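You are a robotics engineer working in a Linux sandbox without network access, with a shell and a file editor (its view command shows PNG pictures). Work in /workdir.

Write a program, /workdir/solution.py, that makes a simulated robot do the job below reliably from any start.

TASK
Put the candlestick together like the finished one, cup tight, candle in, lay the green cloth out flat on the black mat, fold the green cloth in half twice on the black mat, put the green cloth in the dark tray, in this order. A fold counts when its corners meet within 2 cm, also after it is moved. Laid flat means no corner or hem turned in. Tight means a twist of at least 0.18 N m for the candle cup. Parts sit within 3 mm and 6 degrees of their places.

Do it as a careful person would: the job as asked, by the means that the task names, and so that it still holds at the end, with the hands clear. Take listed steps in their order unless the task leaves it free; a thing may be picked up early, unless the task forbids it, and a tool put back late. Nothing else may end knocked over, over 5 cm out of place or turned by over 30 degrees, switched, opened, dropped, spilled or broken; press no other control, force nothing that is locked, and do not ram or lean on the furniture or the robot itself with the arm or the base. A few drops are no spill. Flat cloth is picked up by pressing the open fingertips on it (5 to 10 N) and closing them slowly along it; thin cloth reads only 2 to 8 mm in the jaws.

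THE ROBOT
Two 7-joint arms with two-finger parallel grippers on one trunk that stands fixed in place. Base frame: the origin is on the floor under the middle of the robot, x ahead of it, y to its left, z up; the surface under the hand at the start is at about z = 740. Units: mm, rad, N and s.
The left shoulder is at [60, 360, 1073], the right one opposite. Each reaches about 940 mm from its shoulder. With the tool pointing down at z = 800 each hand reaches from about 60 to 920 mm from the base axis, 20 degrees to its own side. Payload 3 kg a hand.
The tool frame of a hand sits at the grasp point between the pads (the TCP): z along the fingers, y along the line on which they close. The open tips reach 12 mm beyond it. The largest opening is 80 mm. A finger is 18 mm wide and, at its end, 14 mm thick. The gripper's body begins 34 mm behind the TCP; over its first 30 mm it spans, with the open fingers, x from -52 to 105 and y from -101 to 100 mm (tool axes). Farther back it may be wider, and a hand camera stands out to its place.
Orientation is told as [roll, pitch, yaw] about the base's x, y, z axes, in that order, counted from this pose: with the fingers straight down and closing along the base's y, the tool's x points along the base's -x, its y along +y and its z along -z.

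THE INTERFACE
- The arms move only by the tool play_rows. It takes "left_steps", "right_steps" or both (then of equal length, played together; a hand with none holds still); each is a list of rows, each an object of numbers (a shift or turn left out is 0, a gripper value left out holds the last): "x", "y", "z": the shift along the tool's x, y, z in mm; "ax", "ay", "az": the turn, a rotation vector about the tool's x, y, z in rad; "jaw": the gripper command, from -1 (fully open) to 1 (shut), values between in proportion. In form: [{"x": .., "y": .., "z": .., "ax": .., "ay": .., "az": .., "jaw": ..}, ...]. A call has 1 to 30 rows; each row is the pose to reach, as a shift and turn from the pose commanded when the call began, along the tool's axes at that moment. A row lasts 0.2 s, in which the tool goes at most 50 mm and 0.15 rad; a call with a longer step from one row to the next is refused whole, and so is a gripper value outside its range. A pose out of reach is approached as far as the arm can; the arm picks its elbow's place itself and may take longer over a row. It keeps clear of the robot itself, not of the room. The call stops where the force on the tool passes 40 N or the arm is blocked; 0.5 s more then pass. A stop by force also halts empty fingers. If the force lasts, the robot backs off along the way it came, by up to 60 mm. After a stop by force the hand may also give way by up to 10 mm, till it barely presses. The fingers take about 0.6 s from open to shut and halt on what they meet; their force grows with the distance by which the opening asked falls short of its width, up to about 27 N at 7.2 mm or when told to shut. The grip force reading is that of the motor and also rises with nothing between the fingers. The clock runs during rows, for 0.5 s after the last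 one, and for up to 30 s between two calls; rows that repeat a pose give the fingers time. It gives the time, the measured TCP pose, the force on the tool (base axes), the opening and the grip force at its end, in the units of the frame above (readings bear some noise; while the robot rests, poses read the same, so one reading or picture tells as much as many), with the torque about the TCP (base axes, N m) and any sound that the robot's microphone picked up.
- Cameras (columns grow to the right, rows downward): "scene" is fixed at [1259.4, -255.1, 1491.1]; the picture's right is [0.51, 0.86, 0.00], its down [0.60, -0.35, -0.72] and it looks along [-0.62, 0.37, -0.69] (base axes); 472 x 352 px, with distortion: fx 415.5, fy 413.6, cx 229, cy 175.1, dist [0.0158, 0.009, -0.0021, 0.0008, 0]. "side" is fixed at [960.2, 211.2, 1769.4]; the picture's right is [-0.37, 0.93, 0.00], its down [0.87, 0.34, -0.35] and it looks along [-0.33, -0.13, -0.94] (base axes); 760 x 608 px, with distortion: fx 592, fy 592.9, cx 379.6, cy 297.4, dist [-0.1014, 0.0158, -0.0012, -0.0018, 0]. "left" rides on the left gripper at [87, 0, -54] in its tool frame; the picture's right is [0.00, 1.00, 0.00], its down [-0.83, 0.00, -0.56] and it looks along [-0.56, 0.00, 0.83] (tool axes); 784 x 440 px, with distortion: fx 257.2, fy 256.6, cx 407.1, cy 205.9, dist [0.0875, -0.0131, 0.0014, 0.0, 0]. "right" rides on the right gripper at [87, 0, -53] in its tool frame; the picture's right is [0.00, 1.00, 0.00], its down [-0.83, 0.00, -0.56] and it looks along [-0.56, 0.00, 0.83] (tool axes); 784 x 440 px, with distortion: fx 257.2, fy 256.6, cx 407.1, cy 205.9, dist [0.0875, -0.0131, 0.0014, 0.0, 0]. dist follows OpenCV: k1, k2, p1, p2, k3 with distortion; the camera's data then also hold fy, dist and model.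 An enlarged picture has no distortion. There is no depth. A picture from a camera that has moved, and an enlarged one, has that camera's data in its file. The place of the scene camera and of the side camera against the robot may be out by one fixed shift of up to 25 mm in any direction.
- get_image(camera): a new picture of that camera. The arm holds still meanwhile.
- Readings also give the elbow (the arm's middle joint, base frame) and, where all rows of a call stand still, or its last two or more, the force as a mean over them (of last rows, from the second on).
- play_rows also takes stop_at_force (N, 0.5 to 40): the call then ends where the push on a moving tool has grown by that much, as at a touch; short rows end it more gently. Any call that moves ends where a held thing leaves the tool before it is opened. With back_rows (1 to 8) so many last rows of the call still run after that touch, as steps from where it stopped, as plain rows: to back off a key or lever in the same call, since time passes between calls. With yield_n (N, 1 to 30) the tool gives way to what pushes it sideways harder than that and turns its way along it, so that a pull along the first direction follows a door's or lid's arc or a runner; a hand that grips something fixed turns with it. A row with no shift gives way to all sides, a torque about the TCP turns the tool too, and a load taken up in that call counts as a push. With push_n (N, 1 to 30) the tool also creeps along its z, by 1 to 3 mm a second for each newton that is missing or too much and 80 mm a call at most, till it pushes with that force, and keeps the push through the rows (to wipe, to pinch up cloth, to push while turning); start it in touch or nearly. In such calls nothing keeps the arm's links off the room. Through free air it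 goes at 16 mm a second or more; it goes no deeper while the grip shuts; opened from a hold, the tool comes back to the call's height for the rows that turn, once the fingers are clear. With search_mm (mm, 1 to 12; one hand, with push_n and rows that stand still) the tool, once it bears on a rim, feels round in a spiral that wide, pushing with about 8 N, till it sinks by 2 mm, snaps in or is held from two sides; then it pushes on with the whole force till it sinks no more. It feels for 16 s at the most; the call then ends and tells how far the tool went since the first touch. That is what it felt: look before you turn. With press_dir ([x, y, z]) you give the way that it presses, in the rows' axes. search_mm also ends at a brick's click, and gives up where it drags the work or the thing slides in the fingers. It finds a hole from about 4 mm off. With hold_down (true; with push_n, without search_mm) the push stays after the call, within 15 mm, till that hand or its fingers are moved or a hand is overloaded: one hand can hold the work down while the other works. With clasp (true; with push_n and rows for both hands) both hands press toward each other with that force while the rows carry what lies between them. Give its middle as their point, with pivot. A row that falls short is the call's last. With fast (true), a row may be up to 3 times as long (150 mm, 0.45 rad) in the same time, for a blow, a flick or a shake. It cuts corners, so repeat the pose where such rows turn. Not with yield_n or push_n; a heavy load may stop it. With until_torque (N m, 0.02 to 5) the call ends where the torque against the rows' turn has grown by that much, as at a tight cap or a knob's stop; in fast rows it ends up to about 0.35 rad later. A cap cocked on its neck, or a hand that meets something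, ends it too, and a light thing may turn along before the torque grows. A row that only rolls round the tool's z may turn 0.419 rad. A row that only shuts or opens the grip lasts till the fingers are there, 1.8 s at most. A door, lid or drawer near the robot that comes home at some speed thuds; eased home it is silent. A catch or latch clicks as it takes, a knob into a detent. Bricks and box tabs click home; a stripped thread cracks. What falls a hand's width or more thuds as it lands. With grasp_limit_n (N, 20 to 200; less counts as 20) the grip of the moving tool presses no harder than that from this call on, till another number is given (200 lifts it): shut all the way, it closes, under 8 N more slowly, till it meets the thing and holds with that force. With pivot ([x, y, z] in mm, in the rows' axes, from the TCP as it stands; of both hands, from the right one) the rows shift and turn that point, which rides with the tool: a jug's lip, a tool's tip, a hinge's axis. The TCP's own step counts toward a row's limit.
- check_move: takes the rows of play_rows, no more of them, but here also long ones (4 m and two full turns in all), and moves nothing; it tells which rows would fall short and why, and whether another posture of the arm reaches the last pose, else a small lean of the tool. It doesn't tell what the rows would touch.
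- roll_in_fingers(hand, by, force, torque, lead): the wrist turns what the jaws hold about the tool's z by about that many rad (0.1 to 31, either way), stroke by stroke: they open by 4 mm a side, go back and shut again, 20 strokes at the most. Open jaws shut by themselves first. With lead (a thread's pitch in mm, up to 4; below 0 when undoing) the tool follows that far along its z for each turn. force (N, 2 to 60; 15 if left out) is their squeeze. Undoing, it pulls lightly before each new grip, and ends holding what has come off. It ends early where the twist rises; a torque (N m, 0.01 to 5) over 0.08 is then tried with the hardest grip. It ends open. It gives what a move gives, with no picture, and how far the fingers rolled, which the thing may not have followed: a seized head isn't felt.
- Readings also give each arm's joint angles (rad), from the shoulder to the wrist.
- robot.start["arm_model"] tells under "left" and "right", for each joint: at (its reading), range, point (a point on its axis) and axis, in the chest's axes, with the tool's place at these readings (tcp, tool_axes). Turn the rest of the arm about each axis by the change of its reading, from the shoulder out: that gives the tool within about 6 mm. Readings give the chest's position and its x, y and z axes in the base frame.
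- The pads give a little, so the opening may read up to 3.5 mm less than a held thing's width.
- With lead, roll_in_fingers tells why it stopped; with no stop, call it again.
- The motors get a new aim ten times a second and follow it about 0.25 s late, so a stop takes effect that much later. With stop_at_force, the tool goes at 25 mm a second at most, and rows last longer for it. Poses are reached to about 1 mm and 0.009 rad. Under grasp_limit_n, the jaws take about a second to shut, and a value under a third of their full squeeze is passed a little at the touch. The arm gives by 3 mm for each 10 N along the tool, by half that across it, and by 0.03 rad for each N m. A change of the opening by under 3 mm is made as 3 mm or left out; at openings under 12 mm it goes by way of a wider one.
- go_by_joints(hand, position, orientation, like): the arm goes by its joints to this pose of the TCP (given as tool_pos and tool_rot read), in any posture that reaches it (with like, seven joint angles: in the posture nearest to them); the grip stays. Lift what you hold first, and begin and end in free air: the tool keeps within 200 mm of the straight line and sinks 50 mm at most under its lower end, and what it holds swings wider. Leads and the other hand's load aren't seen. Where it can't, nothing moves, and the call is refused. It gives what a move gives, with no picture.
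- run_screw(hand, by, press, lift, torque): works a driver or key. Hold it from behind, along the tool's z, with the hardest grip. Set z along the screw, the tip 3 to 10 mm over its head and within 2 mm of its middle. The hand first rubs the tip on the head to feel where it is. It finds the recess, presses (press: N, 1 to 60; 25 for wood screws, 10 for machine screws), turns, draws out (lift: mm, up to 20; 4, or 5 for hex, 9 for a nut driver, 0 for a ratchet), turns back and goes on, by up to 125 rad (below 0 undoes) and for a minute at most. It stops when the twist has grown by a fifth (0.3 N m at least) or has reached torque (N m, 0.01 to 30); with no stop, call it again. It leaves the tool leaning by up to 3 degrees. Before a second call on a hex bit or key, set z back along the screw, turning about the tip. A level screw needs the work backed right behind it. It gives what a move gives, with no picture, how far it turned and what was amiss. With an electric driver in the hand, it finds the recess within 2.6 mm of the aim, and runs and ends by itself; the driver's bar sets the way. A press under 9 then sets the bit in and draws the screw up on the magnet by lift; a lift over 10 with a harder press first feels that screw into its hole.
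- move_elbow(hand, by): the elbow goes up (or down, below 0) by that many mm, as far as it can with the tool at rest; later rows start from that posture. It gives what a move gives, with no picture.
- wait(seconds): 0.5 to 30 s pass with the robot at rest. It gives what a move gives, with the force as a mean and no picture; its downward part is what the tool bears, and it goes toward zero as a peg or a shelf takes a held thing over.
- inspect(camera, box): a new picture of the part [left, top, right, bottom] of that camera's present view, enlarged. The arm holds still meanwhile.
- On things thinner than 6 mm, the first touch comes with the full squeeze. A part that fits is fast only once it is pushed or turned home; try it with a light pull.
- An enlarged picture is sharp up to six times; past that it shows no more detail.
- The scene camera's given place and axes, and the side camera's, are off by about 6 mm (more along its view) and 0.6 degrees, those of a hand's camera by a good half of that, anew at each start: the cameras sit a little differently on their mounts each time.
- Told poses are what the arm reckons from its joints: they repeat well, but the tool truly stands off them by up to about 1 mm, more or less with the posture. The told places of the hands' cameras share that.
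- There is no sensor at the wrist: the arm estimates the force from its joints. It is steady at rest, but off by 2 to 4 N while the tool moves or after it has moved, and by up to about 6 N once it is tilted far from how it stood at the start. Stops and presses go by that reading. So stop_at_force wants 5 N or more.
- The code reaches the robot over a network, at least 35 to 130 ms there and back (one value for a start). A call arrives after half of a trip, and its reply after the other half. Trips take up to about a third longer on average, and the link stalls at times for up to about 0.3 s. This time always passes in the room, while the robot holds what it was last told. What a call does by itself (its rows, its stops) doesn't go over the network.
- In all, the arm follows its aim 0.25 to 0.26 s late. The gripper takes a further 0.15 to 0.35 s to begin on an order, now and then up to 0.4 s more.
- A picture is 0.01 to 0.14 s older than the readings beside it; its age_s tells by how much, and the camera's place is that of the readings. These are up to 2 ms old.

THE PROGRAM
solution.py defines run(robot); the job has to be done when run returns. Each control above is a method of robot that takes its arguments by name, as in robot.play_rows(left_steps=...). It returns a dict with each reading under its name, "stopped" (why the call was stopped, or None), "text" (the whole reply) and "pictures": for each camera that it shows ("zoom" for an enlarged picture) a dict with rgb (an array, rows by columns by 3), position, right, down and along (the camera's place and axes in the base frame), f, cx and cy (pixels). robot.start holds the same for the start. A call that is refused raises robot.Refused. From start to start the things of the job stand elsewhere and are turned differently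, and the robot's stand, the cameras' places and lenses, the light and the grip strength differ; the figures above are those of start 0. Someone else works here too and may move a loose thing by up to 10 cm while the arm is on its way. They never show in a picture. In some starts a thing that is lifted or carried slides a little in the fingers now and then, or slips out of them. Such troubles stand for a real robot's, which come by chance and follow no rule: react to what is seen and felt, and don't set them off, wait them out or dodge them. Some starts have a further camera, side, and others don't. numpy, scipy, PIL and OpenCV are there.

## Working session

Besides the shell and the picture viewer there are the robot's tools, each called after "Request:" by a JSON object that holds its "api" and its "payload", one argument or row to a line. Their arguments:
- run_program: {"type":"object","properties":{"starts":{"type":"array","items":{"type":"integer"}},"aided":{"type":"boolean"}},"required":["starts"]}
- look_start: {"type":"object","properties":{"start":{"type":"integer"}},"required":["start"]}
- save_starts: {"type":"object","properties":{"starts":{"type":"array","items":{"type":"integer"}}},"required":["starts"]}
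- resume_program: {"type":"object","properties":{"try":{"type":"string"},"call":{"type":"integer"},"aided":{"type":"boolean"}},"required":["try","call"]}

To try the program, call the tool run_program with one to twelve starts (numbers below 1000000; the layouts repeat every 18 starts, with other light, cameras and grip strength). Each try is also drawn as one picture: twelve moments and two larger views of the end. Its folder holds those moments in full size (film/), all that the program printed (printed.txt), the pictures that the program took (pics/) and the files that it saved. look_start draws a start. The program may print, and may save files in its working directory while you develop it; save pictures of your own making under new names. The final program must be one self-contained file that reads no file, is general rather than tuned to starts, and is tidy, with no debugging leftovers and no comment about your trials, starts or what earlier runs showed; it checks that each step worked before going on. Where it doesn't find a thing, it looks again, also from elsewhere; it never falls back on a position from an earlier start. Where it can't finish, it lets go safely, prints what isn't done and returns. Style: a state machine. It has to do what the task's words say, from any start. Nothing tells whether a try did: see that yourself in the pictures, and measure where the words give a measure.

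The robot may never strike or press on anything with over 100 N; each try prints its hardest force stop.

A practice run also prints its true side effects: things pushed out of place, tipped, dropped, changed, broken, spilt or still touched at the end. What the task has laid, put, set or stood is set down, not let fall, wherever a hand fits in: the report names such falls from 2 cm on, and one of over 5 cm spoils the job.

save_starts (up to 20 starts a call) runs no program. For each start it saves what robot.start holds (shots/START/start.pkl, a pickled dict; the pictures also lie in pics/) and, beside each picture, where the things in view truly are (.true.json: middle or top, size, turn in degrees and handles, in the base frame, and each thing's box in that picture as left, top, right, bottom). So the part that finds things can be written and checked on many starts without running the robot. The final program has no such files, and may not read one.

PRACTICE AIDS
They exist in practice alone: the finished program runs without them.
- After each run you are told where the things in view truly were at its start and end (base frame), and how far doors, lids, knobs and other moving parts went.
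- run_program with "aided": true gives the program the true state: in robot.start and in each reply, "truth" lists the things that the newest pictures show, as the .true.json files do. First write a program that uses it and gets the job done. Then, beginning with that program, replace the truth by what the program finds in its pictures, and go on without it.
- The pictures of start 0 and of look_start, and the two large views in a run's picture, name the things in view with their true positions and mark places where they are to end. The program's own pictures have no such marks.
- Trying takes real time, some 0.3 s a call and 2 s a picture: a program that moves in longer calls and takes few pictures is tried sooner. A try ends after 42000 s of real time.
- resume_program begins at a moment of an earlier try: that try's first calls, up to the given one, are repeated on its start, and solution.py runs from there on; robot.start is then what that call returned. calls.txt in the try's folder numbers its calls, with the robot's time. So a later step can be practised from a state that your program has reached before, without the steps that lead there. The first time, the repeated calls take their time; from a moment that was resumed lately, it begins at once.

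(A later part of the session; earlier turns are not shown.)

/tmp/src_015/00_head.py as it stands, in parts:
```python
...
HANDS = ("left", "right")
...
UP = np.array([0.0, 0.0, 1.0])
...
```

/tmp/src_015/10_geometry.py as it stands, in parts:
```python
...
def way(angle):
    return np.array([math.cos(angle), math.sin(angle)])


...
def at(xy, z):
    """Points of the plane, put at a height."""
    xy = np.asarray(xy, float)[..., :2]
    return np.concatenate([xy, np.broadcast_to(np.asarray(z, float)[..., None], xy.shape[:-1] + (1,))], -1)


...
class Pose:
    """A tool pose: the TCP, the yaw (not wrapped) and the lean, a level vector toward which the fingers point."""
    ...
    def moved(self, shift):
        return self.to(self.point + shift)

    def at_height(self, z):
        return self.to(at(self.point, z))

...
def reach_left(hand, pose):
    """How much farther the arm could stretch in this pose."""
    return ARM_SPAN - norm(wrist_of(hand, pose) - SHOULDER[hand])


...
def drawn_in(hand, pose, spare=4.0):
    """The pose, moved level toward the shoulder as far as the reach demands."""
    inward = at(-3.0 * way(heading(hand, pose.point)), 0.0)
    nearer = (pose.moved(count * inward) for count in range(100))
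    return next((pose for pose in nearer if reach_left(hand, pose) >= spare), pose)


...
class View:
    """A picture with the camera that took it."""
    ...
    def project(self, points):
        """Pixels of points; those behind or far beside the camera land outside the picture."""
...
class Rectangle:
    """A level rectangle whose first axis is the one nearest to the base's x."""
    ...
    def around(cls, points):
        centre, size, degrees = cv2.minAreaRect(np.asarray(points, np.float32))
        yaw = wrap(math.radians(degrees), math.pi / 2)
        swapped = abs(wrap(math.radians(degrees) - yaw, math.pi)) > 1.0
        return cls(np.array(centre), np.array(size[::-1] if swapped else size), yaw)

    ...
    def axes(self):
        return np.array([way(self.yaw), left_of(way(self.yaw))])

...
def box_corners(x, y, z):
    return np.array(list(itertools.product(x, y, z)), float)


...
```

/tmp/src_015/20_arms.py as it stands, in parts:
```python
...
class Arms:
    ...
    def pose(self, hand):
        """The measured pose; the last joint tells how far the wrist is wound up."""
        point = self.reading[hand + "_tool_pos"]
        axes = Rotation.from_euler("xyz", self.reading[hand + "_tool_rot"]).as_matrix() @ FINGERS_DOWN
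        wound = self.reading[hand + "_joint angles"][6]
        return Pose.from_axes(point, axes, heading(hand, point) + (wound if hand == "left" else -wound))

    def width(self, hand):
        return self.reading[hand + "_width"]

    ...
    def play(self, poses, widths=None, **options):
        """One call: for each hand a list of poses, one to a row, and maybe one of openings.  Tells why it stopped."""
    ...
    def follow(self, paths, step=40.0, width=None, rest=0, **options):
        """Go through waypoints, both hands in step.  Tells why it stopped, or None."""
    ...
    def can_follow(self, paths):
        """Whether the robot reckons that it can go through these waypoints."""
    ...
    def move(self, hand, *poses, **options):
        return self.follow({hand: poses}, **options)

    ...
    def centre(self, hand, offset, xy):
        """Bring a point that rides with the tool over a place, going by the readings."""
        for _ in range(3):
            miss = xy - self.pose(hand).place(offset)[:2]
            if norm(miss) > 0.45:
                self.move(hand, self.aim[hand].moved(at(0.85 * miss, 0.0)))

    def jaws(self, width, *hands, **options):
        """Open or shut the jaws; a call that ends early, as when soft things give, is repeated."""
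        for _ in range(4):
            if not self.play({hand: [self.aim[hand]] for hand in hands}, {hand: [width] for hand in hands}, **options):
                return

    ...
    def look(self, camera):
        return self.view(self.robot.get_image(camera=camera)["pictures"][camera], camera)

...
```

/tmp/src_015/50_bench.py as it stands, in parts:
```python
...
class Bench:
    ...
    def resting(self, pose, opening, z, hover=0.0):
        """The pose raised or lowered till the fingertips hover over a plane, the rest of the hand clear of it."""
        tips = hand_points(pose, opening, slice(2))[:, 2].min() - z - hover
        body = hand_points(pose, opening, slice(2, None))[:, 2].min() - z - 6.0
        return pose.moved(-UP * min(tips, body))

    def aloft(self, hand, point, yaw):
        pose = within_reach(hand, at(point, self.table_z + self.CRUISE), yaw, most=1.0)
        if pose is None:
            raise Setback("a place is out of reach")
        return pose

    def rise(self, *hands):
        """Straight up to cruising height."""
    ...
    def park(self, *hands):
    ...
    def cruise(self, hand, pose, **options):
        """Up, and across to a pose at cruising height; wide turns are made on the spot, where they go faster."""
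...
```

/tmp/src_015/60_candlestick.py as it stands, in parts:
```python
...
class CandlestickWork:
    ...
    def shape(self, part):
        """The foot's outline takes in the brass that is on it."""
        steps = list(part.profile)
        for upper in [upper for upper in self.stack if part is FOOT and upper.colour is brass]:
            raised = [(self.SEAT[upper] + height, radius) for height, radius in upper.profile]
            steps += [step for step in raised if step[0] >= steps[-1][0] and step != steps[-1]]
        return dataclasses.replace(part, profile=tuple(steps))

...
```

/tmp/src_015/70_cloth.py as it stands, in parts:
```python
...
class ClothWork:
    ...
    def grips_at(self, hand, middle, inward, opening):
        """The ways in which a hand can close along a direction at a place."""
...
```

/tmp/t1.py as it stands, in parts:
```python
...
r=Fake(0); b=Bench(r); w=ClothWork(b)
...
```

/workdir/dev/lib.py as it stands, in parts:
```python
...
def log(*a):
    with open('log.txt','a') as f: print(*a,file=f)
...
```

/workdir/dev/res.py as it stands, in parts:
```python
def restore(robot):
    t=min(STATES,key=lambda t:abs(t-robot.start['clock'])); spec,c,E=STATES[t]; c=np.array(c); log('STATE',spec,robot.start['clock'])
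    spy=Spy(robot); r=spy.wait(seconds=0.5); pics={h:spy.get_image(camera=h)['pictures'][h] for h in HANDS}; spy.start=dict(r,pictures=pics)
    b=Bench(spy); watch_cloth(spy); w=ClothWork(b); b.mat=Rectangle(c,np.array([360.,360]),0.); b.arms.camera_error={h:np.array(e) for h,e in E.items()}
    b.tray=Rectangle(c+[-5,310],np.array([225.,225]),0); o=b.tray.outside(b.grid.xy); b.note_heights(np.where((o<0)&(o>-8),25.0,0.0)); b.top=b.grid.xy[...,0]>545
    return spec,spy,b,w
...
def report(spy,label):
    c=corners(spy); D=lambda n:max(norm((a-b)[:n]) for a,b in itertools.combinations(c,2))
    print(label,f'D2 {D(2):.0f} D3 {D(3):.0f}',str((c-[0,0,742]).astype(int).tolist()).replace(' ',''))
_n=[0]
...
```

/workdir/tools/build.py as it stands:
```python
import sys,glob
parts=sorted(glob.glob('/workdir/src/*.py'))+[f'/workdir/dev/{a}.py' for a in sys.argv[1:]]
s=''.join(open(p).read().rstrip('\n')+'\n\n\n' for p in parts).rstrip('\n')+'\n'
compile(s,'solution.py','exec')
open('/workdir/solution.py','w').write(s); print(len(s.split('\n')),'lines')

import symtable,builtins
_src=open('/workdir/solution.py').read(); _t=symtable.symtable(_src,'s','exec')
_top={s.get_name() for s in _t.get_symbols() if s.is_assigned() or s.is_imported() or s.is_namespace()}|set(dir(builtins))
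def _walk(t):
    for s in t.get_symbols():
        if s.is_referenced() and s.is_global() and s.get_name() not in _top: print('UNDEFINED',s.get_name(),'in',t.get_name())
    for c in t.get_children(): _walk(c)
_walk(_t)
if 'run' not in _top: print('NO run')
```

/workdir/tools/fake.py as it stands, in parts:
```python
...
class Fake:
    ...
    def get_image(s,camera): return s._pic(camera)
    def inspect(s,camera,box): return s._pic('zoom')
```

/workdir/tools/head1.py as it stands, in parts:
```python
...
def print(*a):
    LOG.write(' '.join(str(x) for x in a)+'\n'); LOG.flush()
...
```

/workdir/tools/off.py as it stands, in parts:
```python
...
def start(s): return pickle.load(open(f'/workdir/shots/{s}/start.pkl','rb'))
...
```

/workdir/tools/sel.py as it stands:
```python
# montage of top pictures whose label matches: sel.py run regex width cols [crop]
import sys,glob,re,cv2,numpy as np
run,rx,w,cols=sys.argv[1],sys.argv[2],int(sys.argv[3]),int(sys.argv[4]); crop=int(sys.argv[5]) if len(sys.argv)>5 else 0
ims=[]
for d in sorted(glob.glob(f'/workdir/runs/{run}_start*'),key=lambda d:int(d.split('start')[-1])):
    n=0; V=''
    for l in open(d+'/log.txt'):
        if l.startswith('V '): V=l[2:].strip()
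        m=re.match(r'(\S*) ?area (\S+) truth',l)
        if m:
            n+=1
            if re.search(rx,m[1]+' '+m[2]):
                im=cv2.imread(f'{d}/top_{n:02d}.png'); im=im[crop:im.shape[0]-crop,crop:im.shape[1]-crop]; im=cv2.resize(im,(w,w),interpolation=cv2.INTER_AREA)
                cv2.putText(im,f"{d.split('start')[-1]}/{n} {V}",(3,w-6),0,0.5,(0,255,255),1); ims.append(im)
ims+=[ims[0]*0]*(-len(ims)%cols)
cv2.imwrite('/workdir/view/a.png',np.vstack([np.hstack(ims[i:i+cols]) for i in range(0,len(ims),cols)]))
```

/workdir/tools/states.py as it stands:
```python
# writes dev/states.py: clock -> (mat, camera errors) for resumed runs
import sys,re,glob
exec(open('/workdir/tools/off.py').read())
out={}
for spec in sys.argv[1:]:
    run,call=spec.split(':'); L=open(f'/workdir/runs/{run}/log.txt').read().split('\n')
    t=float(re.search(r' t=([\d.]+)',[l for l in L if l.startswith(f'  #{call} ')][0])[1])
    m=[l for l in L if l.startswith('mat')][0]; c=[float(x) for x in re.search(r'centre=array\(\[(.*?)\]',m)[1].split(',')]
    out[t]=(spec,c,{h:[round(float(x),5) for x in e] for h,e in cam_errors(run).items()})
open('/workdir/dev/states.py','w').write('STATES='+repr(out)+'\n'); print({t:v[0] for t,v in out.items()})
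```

View /workdir/view/a.png

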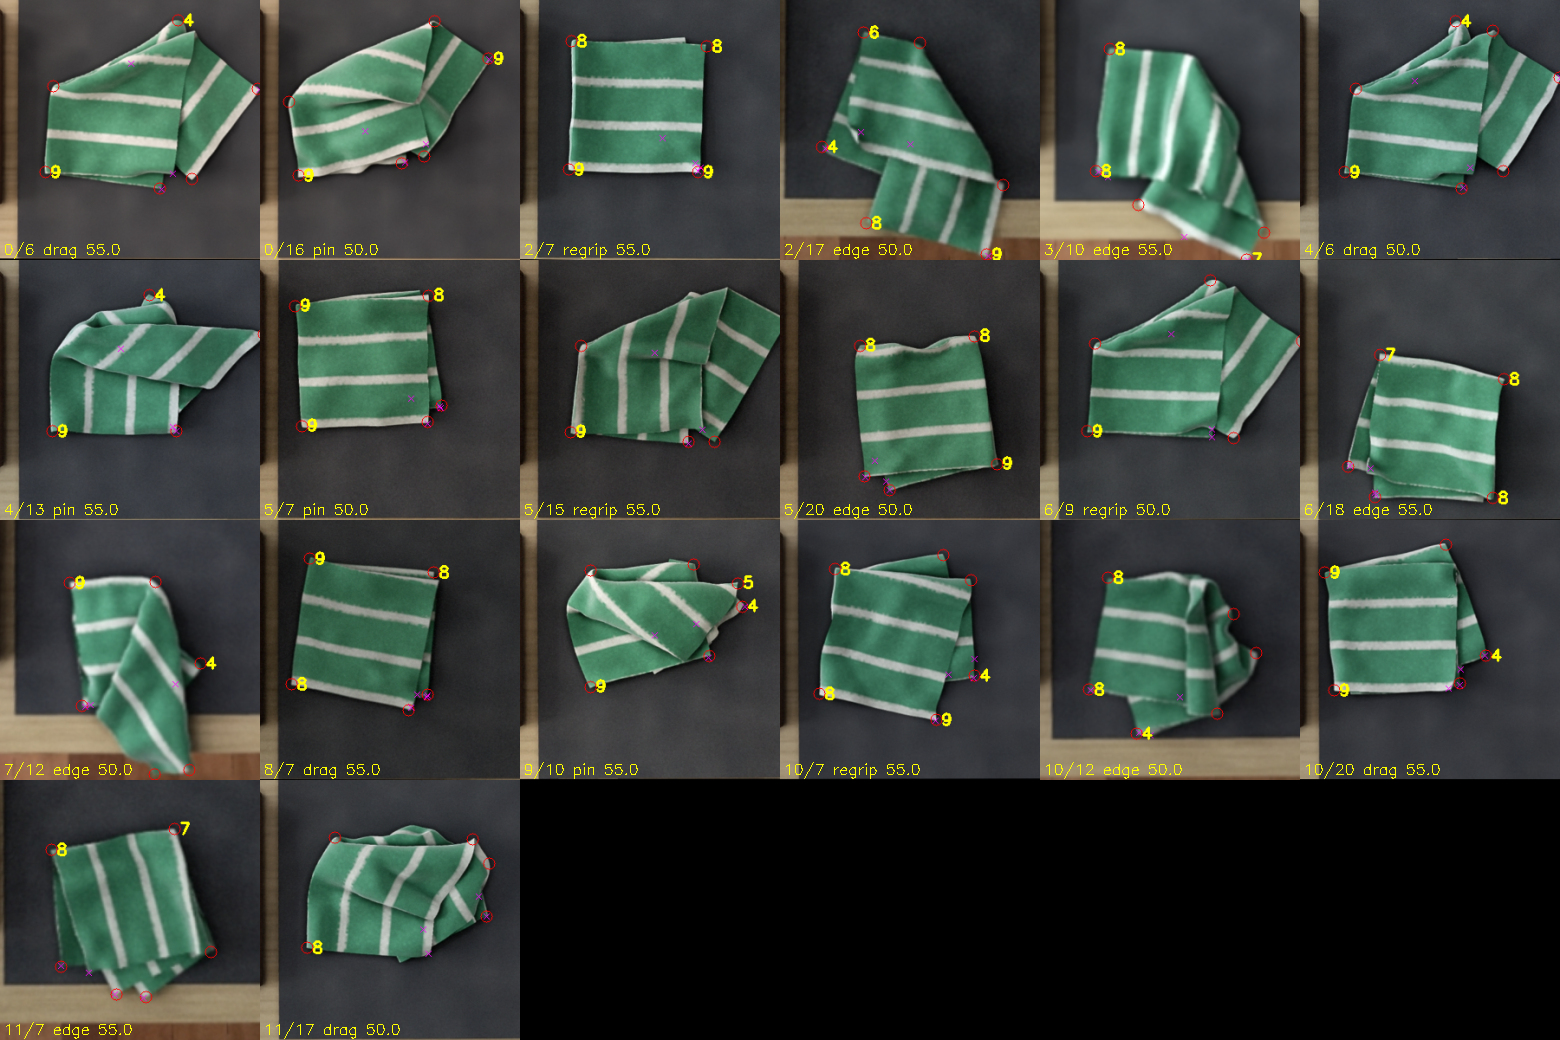

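```bash
cd /workdir; which gcc cc g++ clang rustc; python -c "import numba" ; python -c "import mujoco"; python - <<'E'
import glob,re,ast,numpy as np
np.set_printoptions(suppress=True,precision=0,linewidth=200)
for d in sorted(glob.glob('/workdir/runs/016_start*')):
    for l in open(d+'/log.txt'):
        m=re.match(r'(\S*) ?area (\S+) truth (\[.*\]) (\S+)',l)
        if m and m[4]!='None' and float(m[4])>=0.97:
            c=np.array(ast.literal_eval(m[3])); n=np.linalg.norm
            print(d[-2:],m[1],m[2],m[4],np.array([n(c[i]-c[(i+1)%4]) for i in range(4)]),np.array([n(c[0]-c[2]),n(c[1]-c[3])]),c[:,2]-742)
E
python tools/sel.py 016 'fold_first' 380 4 30
```

```text
t0 toward 1.0 0.98 [268. 290. 292. 293.] [415. 394.] [1. 1. 9. 1.]
t1 away 1.02 0.99 [269. 287. 292. 296.] [412. 397.] [ 8. 21.  7.  1.]
t1 toward 1.01 0.97 [265. 290. 294. 277.] [411. 384.] [ 7. 21.  6.  1.]
t1 setback 1.0 0.97 [290. 281. 292. 288.] [410. 404.] [11. -1.  1.  3.]
10 away 1.02 0.99 [295. 287. 294. 296.] [412. 416.] [ 9.  6.  1. -1.]
10 toward 1.01 0.98 [293. 295. 292. 283.] [417. 406.] [8. 7. 1. 1.]
10 toward 1.0 0.97 [287. 292. 287. 287.] [409. 407.] [ 7.  4.  7. 14.]
10 away 1.01 0.98 [267. 287. 285. 291.] [405. 394.] [11. 19.  1.  1.]
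11 toward 1.0 0.97 [293. 283. 287. 292.] [417. 400.] [1. 1. 7. 4.]
11 away 1.02 0.99 [294. 283. 272. 284.] [410. 390.] [ 1.  2. 14.  2.]
t2 away 1.02 0.99 [292. 290. 284. 290.] [413. 404.] [ 6. 13.  1. 15.]
t2 toward 1.0 0.97 [286. 295. 274. 271.] [406. 388.] [16. 13.  1. 25.]
t2 away 1.0 0.98 [293. 288. 272. 292.] [412. 398.] [ 5. -1.  1.  1.]
t3 toward 0.99 0.97 [262. 290. 281. 286.] [411. 380.] [ 1.  1.  1. 12.]
t4 toward 0.99 0.97 [265. 289. 292. 285.] [410. 390.] [ 1.  1. 12.  1.]
t4 away 1.0 0.98 [289. 280. 296. 291.] [415. 402.] [ 9. 17.  1.  0.]
t5 away 1.01 0.97 [279. 289. 279. 283.] [409. 389.] [ 4. 18. 13. 20.]
t5 toward 1.0 0.97 [292. 283. 293. 290.] [410. 410.] [1. 5. 4. 6.]
t5 toward 1.01 0.98 [289. 286. 292. 290.] [415. 404.] [8. 7. 7. 1.]
t6 toward 1.01 0.99 [260. 270. 291. 296.] [417. 371.] [1. 1. 1. 1.]
t6 away 1.02 0.99 [274. 273. 289. 297.] [416. 385.] [ 5. 21. 13.  5.]
t6 toward 1.01 0.97 [269. 276. 286. 287.] [410. 380.] [ 1. 21. 12.  9.]
t6 away 1.02 0.99 [284. 293. 292. 287.] [412. 405.] [17.  8.  1.  1.]
t7 toward 1.01 0.97 [294. 278. 246. 255.] [406. 347.] [ 1.  1. 18.  5.]
t8 away 1.01 0.98 [294. 290. 293. 291.] [412. 414.] [7. 7. 1. 1.]
t8 toward 1.0 0.98 [290. 295. 287. 281.] [407. 409.] [13.  8.  1.  1.]
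t9 away 1.01 0.97 [277. 288. 288. 288.] [416. 391.] [1. 1. 1. 4.]
t9 toward 0.99 0.97 [278. 295. 288. 278.] [414. 390.] [1. 1. 1. 9.]
t9 away 1.02 0.98 [268. 282. 281. 285.] [408. 381.] [15. 27. 15. 10.]
t9 away 1.02 0.99 [275. 278. 290. 290.] [410. 391.] [10. 16. 13.  1.]
t9 toward 1.02 0.98 [280. 277. 280. 287.] [406. 389.] [10. 15. 15.  7.]which: no gcc in (/usr/local/sbin:/usr/local/bin:/usr/sbin:/usr/bin:/sbin:/bin)
which: no cc in (/usr/local/sbin:/usr/local/bin:/usr/sbin:/usr/bin:/sbin:/bin)
which: no g++ in (/usr/local/sbin:/usr/local/bin:/usr/sbin:/usr/bin:/sbin:/bin)
which: no clang in (/usr/local/sbin:/usr/local/bin:/usr/sbin:/usr/bin:/sbin:/bin)
which: no rustc in (/usr/local/sbin:/usr/local/bin:/usr/sbin:/usr/bin:/sbin:/bin)
Traceback (most recent call last):
  File "<string>", line 1, in <module>
    import numba
ModuleNotFoundError: No module named 'numba'
```

View /workdir/view/a.png

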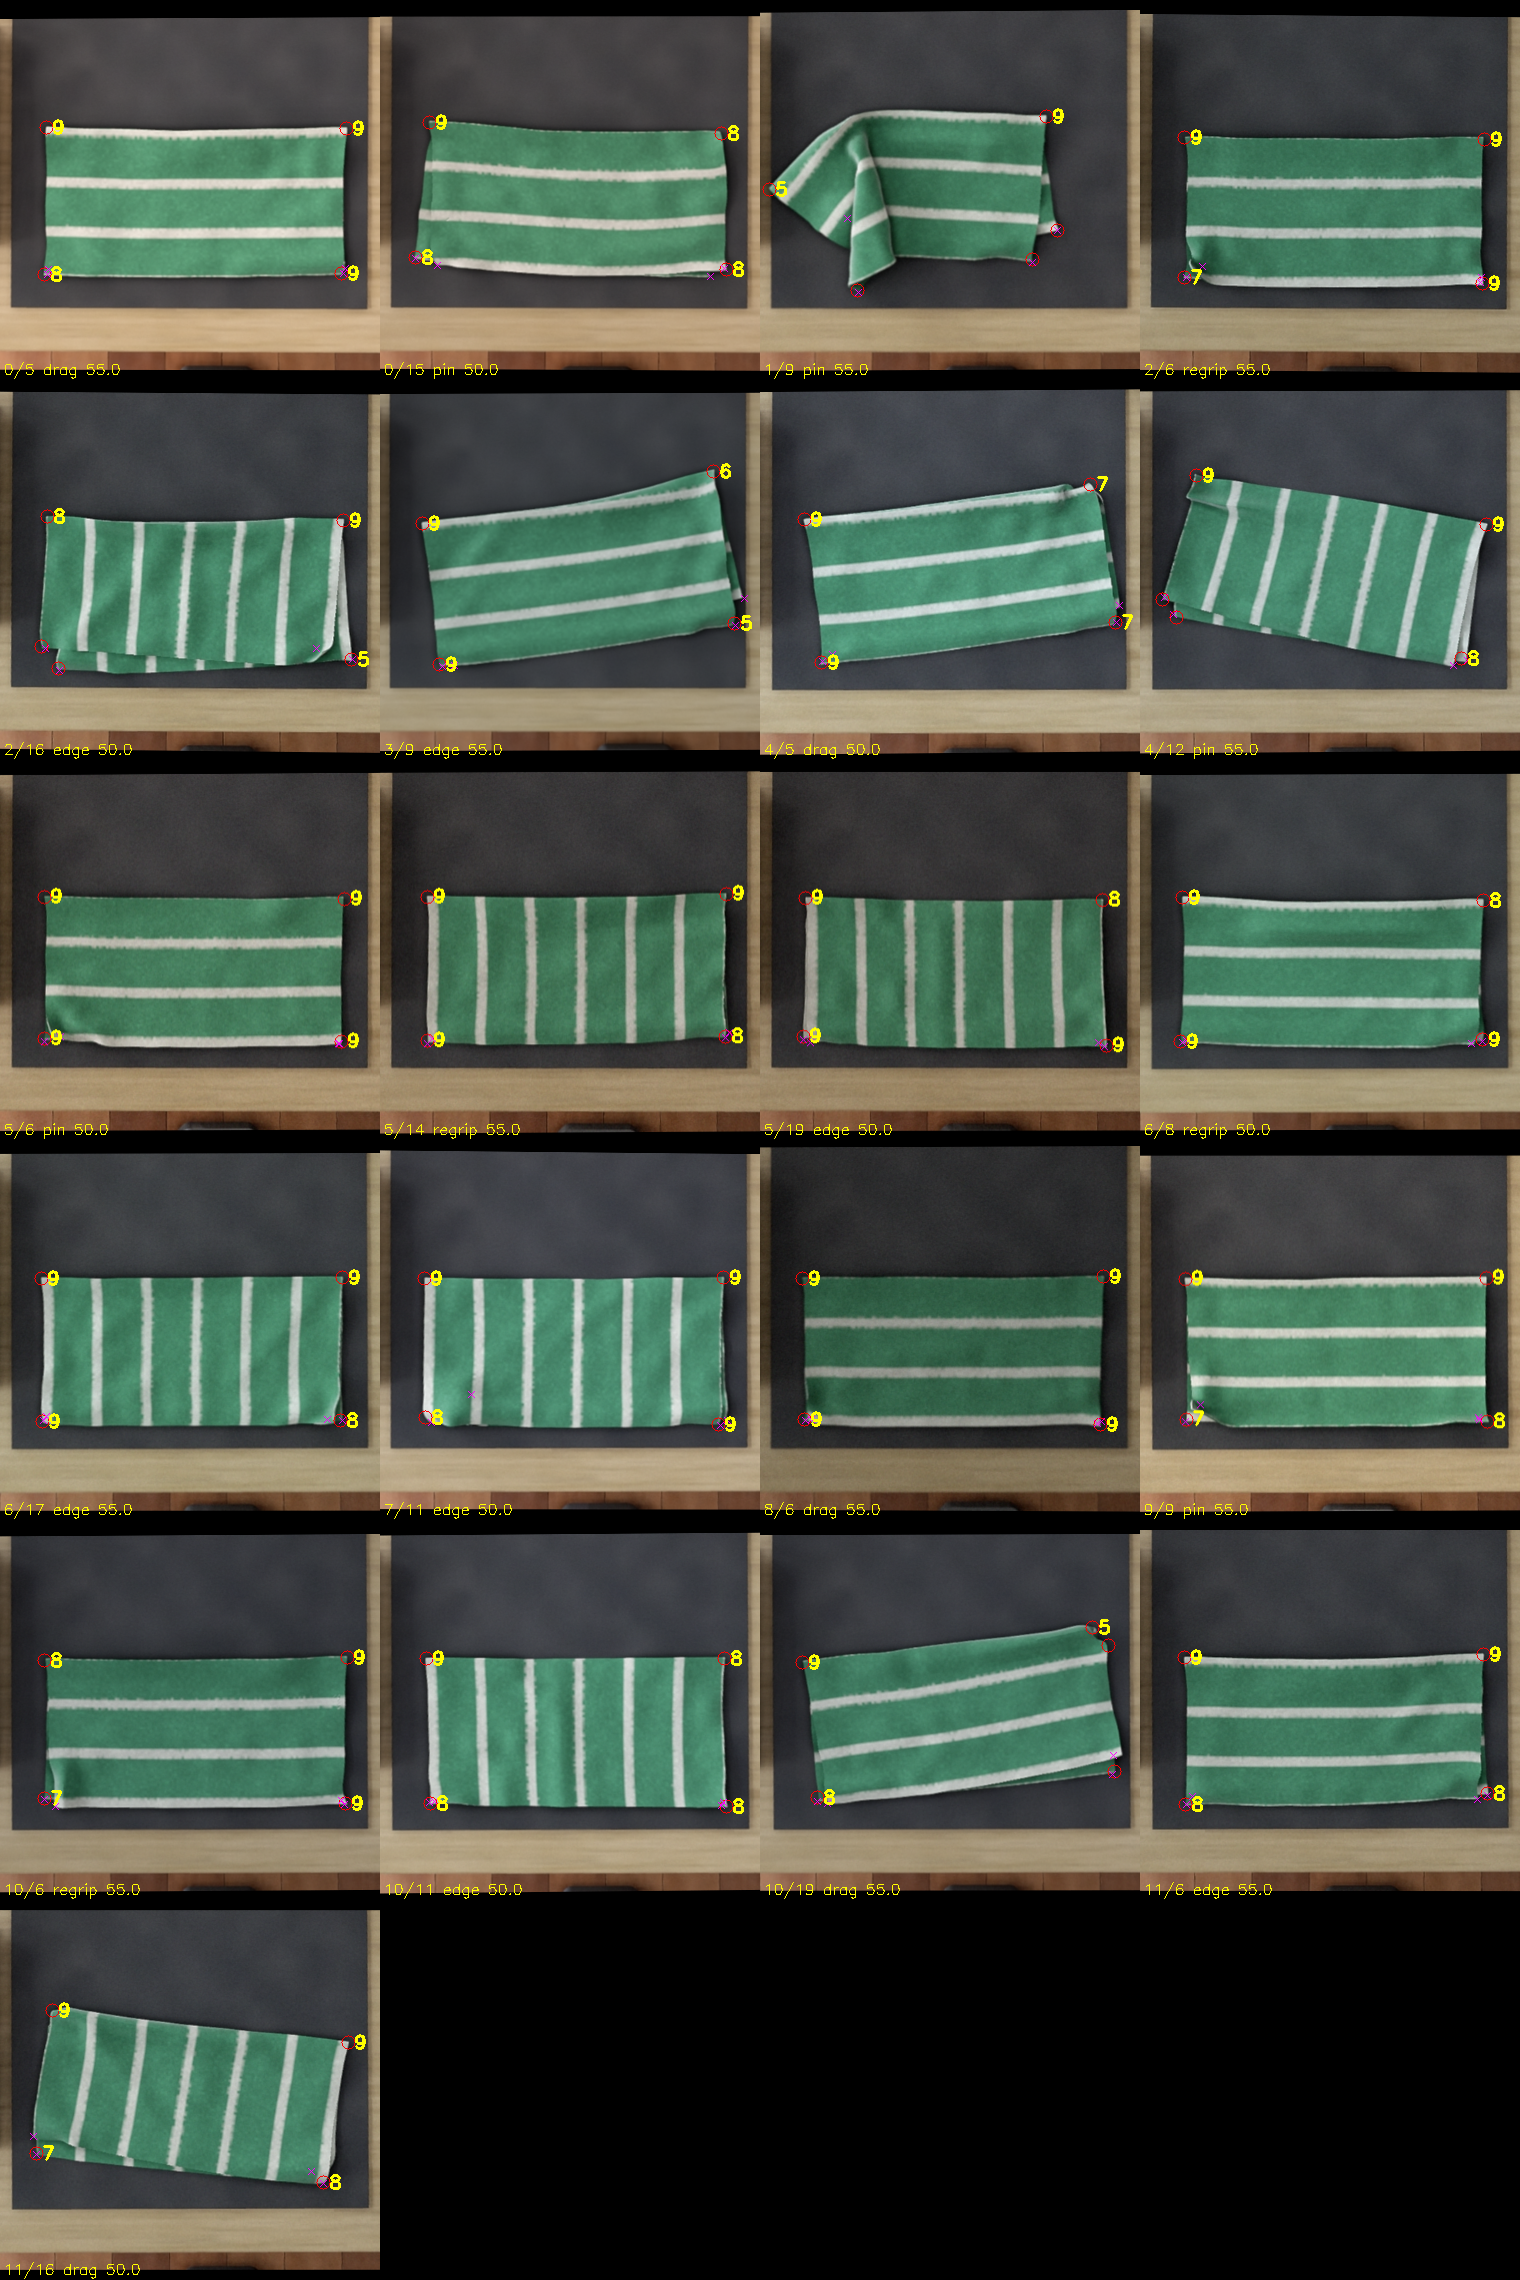

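```bash
cd /tmp; python -c "import mujoco; print(mujoco.__version__)"; python --version; nproc; free -g | head -2
```

```text
3.10.0
Python 3.13.15
2
               total        used        free      shared  buff/cache   available
Mem:               3           0           3           0           0           3
```

```bash
cd /workdir
python tools/states.py 016_start0:100 016_start8:123 016_start5:119 016_start10:121 016_start6:160
cat >> dev/res.py <<'E'
def peek(spy,b,label,point,size=260.,cams=('scene',)):
    for cam in cams:
        if cam not in spy.r.start.get('pictures',{}) and cam not in _cams: 
            try: _cams[cam]=spy.get_image(camera=cam)['pictures'][cam]
            except spy.Refused: continue
        lens=View(_cams.get(cam) or spy.r.start['pictures'][cam],cam); px=lens.project(np.array(point,float)+size/2*box_corners((-1,1),(-1,1),(-.7,.7)))
        lo,hi=px.min(0),px.max(0); sz=lens.size*np.clip(np.max((hi-lo)/lens.size),1/6,.95); c=np.clip((lo+hi-sz)/2,0,lens.size-sz)
        im=np.ascontiguousarray(spy.inspect(camera=cam,box=[int(v) for v in np.r_[c,c+sz]])['pictures']['zoom']['rgb'][:,:,::-1])
        _n[0]+=1; cv2.putText(im,label,(4,22),0,0.8,(0,255,255),2); cv2.imwrite(f'snap_{_n[0]:02d}.png',im)
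    report(spy,label+f" w{b.arms.width('left'):.1f},{b.arms.width('right'):.1f}")
_cams={}
def pair(b,centre,z,angle,span,leans):
    """hands span apart; angle = direction from the right hand to the left; cameras outward, leaning apart"""
    d=way(angle)
    return {'left':Pose(at(centre+d*span/2,z),angle-math.pi,-leans[0]*d),'right':Pose(at(centre-d*span/2,z),angle,leans[1]*d)}
E
cat > dev/r1.py <<'E'
def run(robot):
    spec,spy,b,w=restore(robot); a=b.arms
    s=w.look('left',b.mat.centre+[-60,0],360.); report(spy,'strip'); r=Rectangle.around(s.outline); print(r)
    b.park('left','right')
    def ask(centre,angle,span,leans):
        p=pair(b,centre,b.mat_z+12,angle,span,leans); d=way(angle)
        if min(reach_left(h,q) for h,q in p.items())<0: return 'r'
        up={h:q.moved(UP*170+at(d*sg*90,0)) for (h,q),sg in zip(p.items(),(1,-1))}
        return 'Y' if a.can_follow({h:[up[h],p[h].moved(UP*100),p[h]] for h in HANDS}) else '.'
    L=[(0,0),(.1,.1),(.2,.2),(.3,.3),(.4,.4),(.5,.5),(0.2,0),(0,.2),(.4,0),(0,.4),(.5,.2),(.2,.5)]
    print(L)
    res={}
    for ang in (180,150,120,90,60,30,0):
        res[ang]=''.join(ask(r.centre+[abs(math.sin(math.radians(ang)))*40,0],math.radians(ang),118.,l) for l in L); print(ang,res[ang])
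    ok=[(max(l)+0.1*sum(l),ang,l) for ang in (180,0) for l,c in zip(L,res[ang]) if c=='Y']
    if not ok: return
    _,ang,leans=min(ok); print('use',ang,leans)
    try:
        angle=math.radians(ang)+r.yaw; d=way(angle); span=118.
        far='right' if ang else 'left'; near='left' if ang else 'right'
        p={h:b.resting(q,50.,b.mat_z) for h,q in pair(b,r.centre,b.mat_z+12,angle,span,leans).items()}
        up={h:drawn_in(h,q.moved(UP*170+at(d*sg*90,0))) for (h,q),sg in zip(p.items(),(1,-1))}
        print(a.follow({h:[up[h],p[h].moved(UP*100),p[h].moved(UP*16)] for h in HANDS},width=50.),a.fell_short)
        for h in (far,near):
            a.move(h,p[h].moved(UP*6),step=10.)
            sh=[0]*4+[.25,.5,1]
            a.play({h:[a.aim[h]]*7},{h:[(1-x)*50 for x in sh]},push_n=8.,grasp_limit_n=200.); a.jaws(0.,h)
            a.move(h,p[h].moved(UP*12),step=6.)
            peek(spy,b,'pinch '+h,at(r.centre,760),330.,('scene','side'))
        mid=lambda: (a.aim['left'].point+a.aim['right'].point)/2
        go=lambda stops,step: print(a.follow({h:[pair(b,np.array(c),b.mat_z+z,an,span+2,leans)[h] for c,z,an in stops] for h in HANDS},step=step),a.fell_short,end=' ')
        go([(r.centre,185,angle)],25.); peek(spy,b,'hang',mid()-UP*70)
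        y=b.mat.centre[1]; out=w.before_table
        go([((out,y),185,math.pi/2)],25.); peek(spy,b,'out',mid()-UP*70)
        go([((out,y),75,math.pi/2),((out+90,y),55,math.pi/2),((705,y),30,math.pi/2),((735,y),24,math.pi/2)],20.); peek(spy,b,'laid',mid()-[70,0,0],cams=('scene','side'))
        a.jaws(32.,*HANDS); peek(spy,b,'open',mid()-[70,0,0])
        a.follow({h:[a.aim[h].moved(UP*60),a.aim[h].moved(UP*200+[0,sg*120,0])] for h,sg in zip(HANDS,(1,-1))},step=25.)
        peek(spy,b,'off',(665,y,750),cams=('scene','side'))
        s=w.look('left',np.array([665.,y]),300.)
    except Exception: print(_tb.format_exc()[-400:])
E
python tools/build.py lib dbg states res r1
```

```text
{212.7: '016_start0:100', 254.7: '016_start8:123', 251.2: '016_start5:119', 253.0: '016_start10:121', 336.0: '016_start6:160'}
2293 lines
```

Request:
{"api": "resume_program", "payload": {
  "try": "016_start0",
  "call": 100,
  "aided": true
}}

```text
start 0: the program ran to its end; ended at 222 s after 55 calls; force stops 0; side effects: none; picture: runs/017_start0/film.png
truly, at the start (base frame, mm): candlestick foot middle [786.0, -171.0, 810.0], turned -88.0 degrees; brass ball middle [637.0, -140.0, 753.0], turned -65.0 degrees; brass stem middle [710.0, -231.0, 765.0], turned -103.0 degrees; brass collar middle [877.0, -162.0, 748.0], turned -92.0 degrees; drip pan middle [631.0, -229.0, 748.0], turned -99.0 degrees; red candle middle [869.0, -250.0, 790.0], turned -60.0 degrees; candle cup middle [701.0, -284.0, 758.0], turned 167.0 degrees; green cloth middle [759.0, 109.0, 764.0], its own corners [[753.0, 122.0, 743.0], [726.0, 14.0, 744.0], [723.0, 123.0, 762.0], [767.0, 234.0, 743.0]], 20% lying open; black mat top [760.0, 90.0, 742.0], turned -90.0 degrees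; dark tray top [755.0, 400.0, 745.0], turned -90.0 degrees; mallet rest middle [700.0, -382.0, 768.0], turned -90.0 degrees; mallet rest middle [700.0, -438.0, 768.0], turned -90.0 degrees; gong post middle [850.0, -382.0, 857.0], turned -90.0 degrees; red crest middle [772.0, -410.0, 771.0], turned -90.0 degrees; gong post middle [850.0, -438.0, 857.0], turned -90.0 degrees; drilled parts block middle [775.0, -410.0, 751.0], turned -90.0 degrees
truly, at the end (base frame, mm): candlestick foot middle [613.0, -346.0, 810.0], turned -86.0 degrees; brass ball middle [637.0, -140.0, 753.0], turned -65.0 degrees; brass stem middle [710.0, -231.0, 765.0], turned -103.0 degrees; brass collar middle [877.0, -162.0, 748.0], turned -92.0 degrees; drip pan middle [631.0, -229.0, 748.0], turned -99.0 degrees; red candle middle [869.0, -250.0, 790.0], turned -60.0 degrees; candle cup middle [701.0, -284.0, 758.0], turned 167.0 degrees; green cloth middle [685.0, 84.0, 745.0], its own corners [[621.0, -66.0, 744.0], [616.0, -64.0, 743.0], [615.0, 232.0, 752.0], [620.0, 231.0, 748.0]], 50% lying open; black mat top [760.0, 90.0, 742.0], turned -90.0 degrees; dark tray top [755.0, 400.0, 745.0], turned -90.0 degrees; mallet rest middle [700.0, -382.0, 768.0], turned -90.0 degrees; mallet rest middle [700.0, -438.0, 768.0], turned -90.0 degrees; dark tray middle [755.0, 400.0, 752.0], turned -90.0 degrees; red crest middle [772.0, -410.0, 771.0], turned -90.0 degrees; gong post middle [850.0, -382.0, 857.0], turned -90.0 degrees; gong post middle [850.0, -438.0, 857.0], turned -90.0 degrees
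strip D2 298 D3 298 [[621,-66,2],[616,-64,1],[615,232,10],[620,231,6]]
Rectangle(centre=array([687.4,  84.2]), size=array([151., 303.]), yaw=0.0)
[(0, 0), (0.1, 0.1), (0.2, 0.2), (0.3, 0.3), (0.4, 0.4), (0.5, 0.5), (0.2, 0), (0, 0.2), (0.4, 0), (0, 0.4), (0.5, 0.2), (0.2, 0.5)]
180 rrrrrrrrrrrr
150 rrrrrrrrrrrr
120 YYYrrrYYYrYr
90 YYYYYYYYYYYY
60 YYYYYYYYYYYY
30 .....r...Yr.
0 ....rr..r.r.
```

```bash
cd /workdir; ls -t runs | head -2
```

```text
017_start0
016_start1
```

```bash
cd /workdir
cat >> dev/res.py <<'E'
def squeeze(b,h,pose,opening,press,lift=12.,**opt):
    a=b.arms; a.move(h,pose.moved(UP*6),step=10.); sh=[0]*4+[.25,.5,1]
    a.play({h:[a.aim[h]]*7},{h:[(1-x)*opening for x in sh]},push_n=press,grasp_limit_n=200.,**opt); a.jaws(0.,h); a.move(h,pose.moved(UP*lift),step=6.)
E
cat > dev/r2.py <<'E'
def run(robot):
    spec,spy,b,w=restore(robot); a=b.arms; h='left'
    try:
        s=w.look('left',b.mat.centre+[-60,0],360.); report(spy,'strip'); r=Rectangle.around(s.outline)
        g=w.grips_at(h,r.centre,r.axes[1],50.); g=min(g,key=lambda g:g.cost+abs(g.pose.yaw+math.pi)); p=g.pose
        b.cruise(h,b.aloft(h,p.point,p.yaw),width=50.); a.move(h,p.moved(UP*80),p.moved(UP*18))
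        squeeze(b,h,p,50.,18.)
        peek(spy,b,'pinch',at(r.centre,760),330.,('scene','side'))
        a.move(h,p.at_height(b.mat_z+185),step=25.); peek(spy,b,'hang',a.aim[h].point-UP*70)
        out=w.before_table; y=b.mat.centre[1]
        P=lambda x,z:Pose((x,y+20,b.mat_z+z),-math.pi/2)
        a.move(h,P(out,185),step=25.); peek(spy,b,'out',a.aim[h].point-UP*70)
        a.move(h,P(out,75),P(out+90,55),step=20.); peek(spy,b,'edge',a.aim[h].point-[50,0,40])
        a.move(h,P(705,34),P(735,28),step=20.); peek(spy,b,'laid',a.aim[h].point-[70,0,0],cams=('scene','side'))
        a.jaws(32.,h); peek(spy,b,'open',a.aim[h].point-[70,0,0])
        a.move(h,a.aim[h].moved(UP*50),step=15.); b.rise(h)
        s=w.look('left',np.array([665.,y+20]),300.); peek(spy,b,'off',(665,y+20,750),200.)
    except Exception: print(_tb.format_exc()[-400:])
E
cat > tools/snaps.py <<'E'
import sys,glob,cv2,numpy as np,os
d=sys.argv[1] if len(sys.argv)>1 and sys.argv[1]!='-' else max(glob.glob('/workdir/runs/*'),key=os.path.getmtime)
w=int(sys.argv[2]) if len(sys.argv)>2 else 400; cols=int(sys.argv[3]) if len(sys.argv)>3 else 4
ims=[]
for f in sorted(glob.glob(d+'/snap_*.png'))+sorted(glob.glob(d+'/top_*.png'))[1:]:
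    im=cv2.imread(f); h=int(w*.75); k=min(w/im.shape[1],h/im.shape[0]); im=cv2.resize(im,None,fx=k,fy=k,interpolation=cv2.INTER_AREA); c=np.zeros((h,w,3),np.uint8); c[:im.shape[0],:im.shape[1]]=im[:h,:w]; ims.append(c)
ims+=[ims[0]*0]*(-len(ims)%cols)
cv2.imwrite('/workdir/view/a.png',np.vstack([np.hstack(ims[i:i+cols]) for i in range(0,len(ims),cols)])); print(d)
E
python tools/build.py lib dbg states res r2
```

```text
2274 lines
```

Request:
{"api": "resume_program", "payload": {
  "try": "016_start0",
  "call": 100,
  "aided": true
}}

```text
start 0: the program ran to its end; ended at 245 s after 33 calls; force stops 0; side effects: none; picture: runs/018_start0/film.png
truly, at the start (base frame, mm): candlestick foot middle [786.0, -171.0, 810.0], turned -88.0 degrees; brass ball middle [637.0, -140.0, 753.0], turned -65.0 degrees; brass stem middle [710.0, -231.0, 765.0], turned -103.0 degrees; brass collar middle [877.0, -162.0, 748.0], turned -92.0 degrees; drip pan middle [631.0, -229.0, 748.0], turned -99.0 degrees; red candle middle [869.0, -250.0, 790.0], turned -60.0 degrees; candle cup middle [701.0, -284.0, 758.0], turned 167.0 degrees; green cloth middle [759.0, 109.0, 764.0], its own corners [[753.0, 122.0, 743.0], [726.0, 14.0, 744.0], [723.0, 123.0, 762.0], [767.0, 234.0, 743.0]], 20% lying open; black mat top [760.0, 90.0, 742.0], turned -90.0 degrees; dark tray top [755.0, 400.0, 745.0], turned -90.0 degrees; mallet rest middle [700.0, -382.0, 768.0], turned -90.0 degrees; mallet rest middle [700.0, -438.0, 768.0], turned -90.0 degrees; gong post middle [850.0, -382.0, 857.0], turned -90.0 degrees; red crest middle [772.0, -410.0, 771.0], turned -90.0 degrees; gong post middle [850.0, -438.0, 857.0], turned -90.0 degrees; drilled parts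 block middle [775.0, -410.0, 751.0], turned -90.0 degrees
truly, at the end (base frame, mm): candlestick foot middle [613.0, -346.0, 810.0], turned -86.0 degrees; brass ball middle [637.0, -140.0, 753.0], turned -65.0 degrees; brass stem middle [710.0, -231.0, 765.0], turned -103.0 degrees; brass collar middle [877.0, -162.0, 748.0], turned -92.0 degrees; drip pan middle [631.0, -229.0, 748.0], turned -99.0 degrees; red candle middle [869.0, -250.0, 790.0], turned -60.0 degrees; candle cup middle [701.0, -284.0, 758.0], turned 167.0 degrees; green cloth middle [641.0, 112.0, 746.0], its own corners [[507.0, 156.0, 730.0], [621.0, 23.0, 747.0], [622.0, 13.0, 754.0], [514.0, 163.0, 751.0]], 37% lying open; black mat top [760.0, 90.0, 742.0], turned -90.0 degrees; dark tray top [755.0, 400.0, 745.0], turned -90.0 degrees; mallet rest middle [700.0, -382.0, 768.0], turned -90.0 degrees; mallet rest middle [700.0, -438.0, 768.0], turned -90.0 degrees; red crest middle [772.0, -410.0, 771.0], turned -90.0 degrees; gong post middle [850.0, -382.0, 857.0], turned -90.0 degrees; gong post middle [850.0, -438.0, 857.0], turned -90.0 degrees; drilled parts block middle [775.0, -410.0, 751.0], turned -90.0 degrees
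strip D2 298 D3 298 [[621,-66,2],[616,-64,1],[615,232,10],[620,231,6]]
pinch w2.1,32.0 D2 289 D3 289 [[624,-61,2],[618,-46,1],[608,211,8],[621,228,7]]
hang w2.1,32.0 D2 178 D3 178 [[728,-8,2],[622,80,35],[614,111,40],[718,170,7]]
out w2.1,32.0 D2 164 D3 167 [[595,117,4],[508,51,35],[508,42,38],[537,203,5]]
edge w2.1,32.0 D2 150 D3 175 [[518,169,-159],[520,38,-59],[510,29,-54],[488,177,-138]]
laid w2.1,32.0 D2 185 D3 186 [[507,156,-11],[621,23,5],[623,13,12],[514,163,9]]
open w32.0,32.0 D2 185 D3 185 [[507,156,-12],[621,23,5],[622,13,12],[514,163,9]]
off w80.1,32.0 D2 185 D3 185 [[507,156,-12],[621,23,5],[622,13,12],[514,163,9]]
```

```bash
cd /workdir; python tools/snaps.py
```

```text
/workdir/runs/018_start0
```

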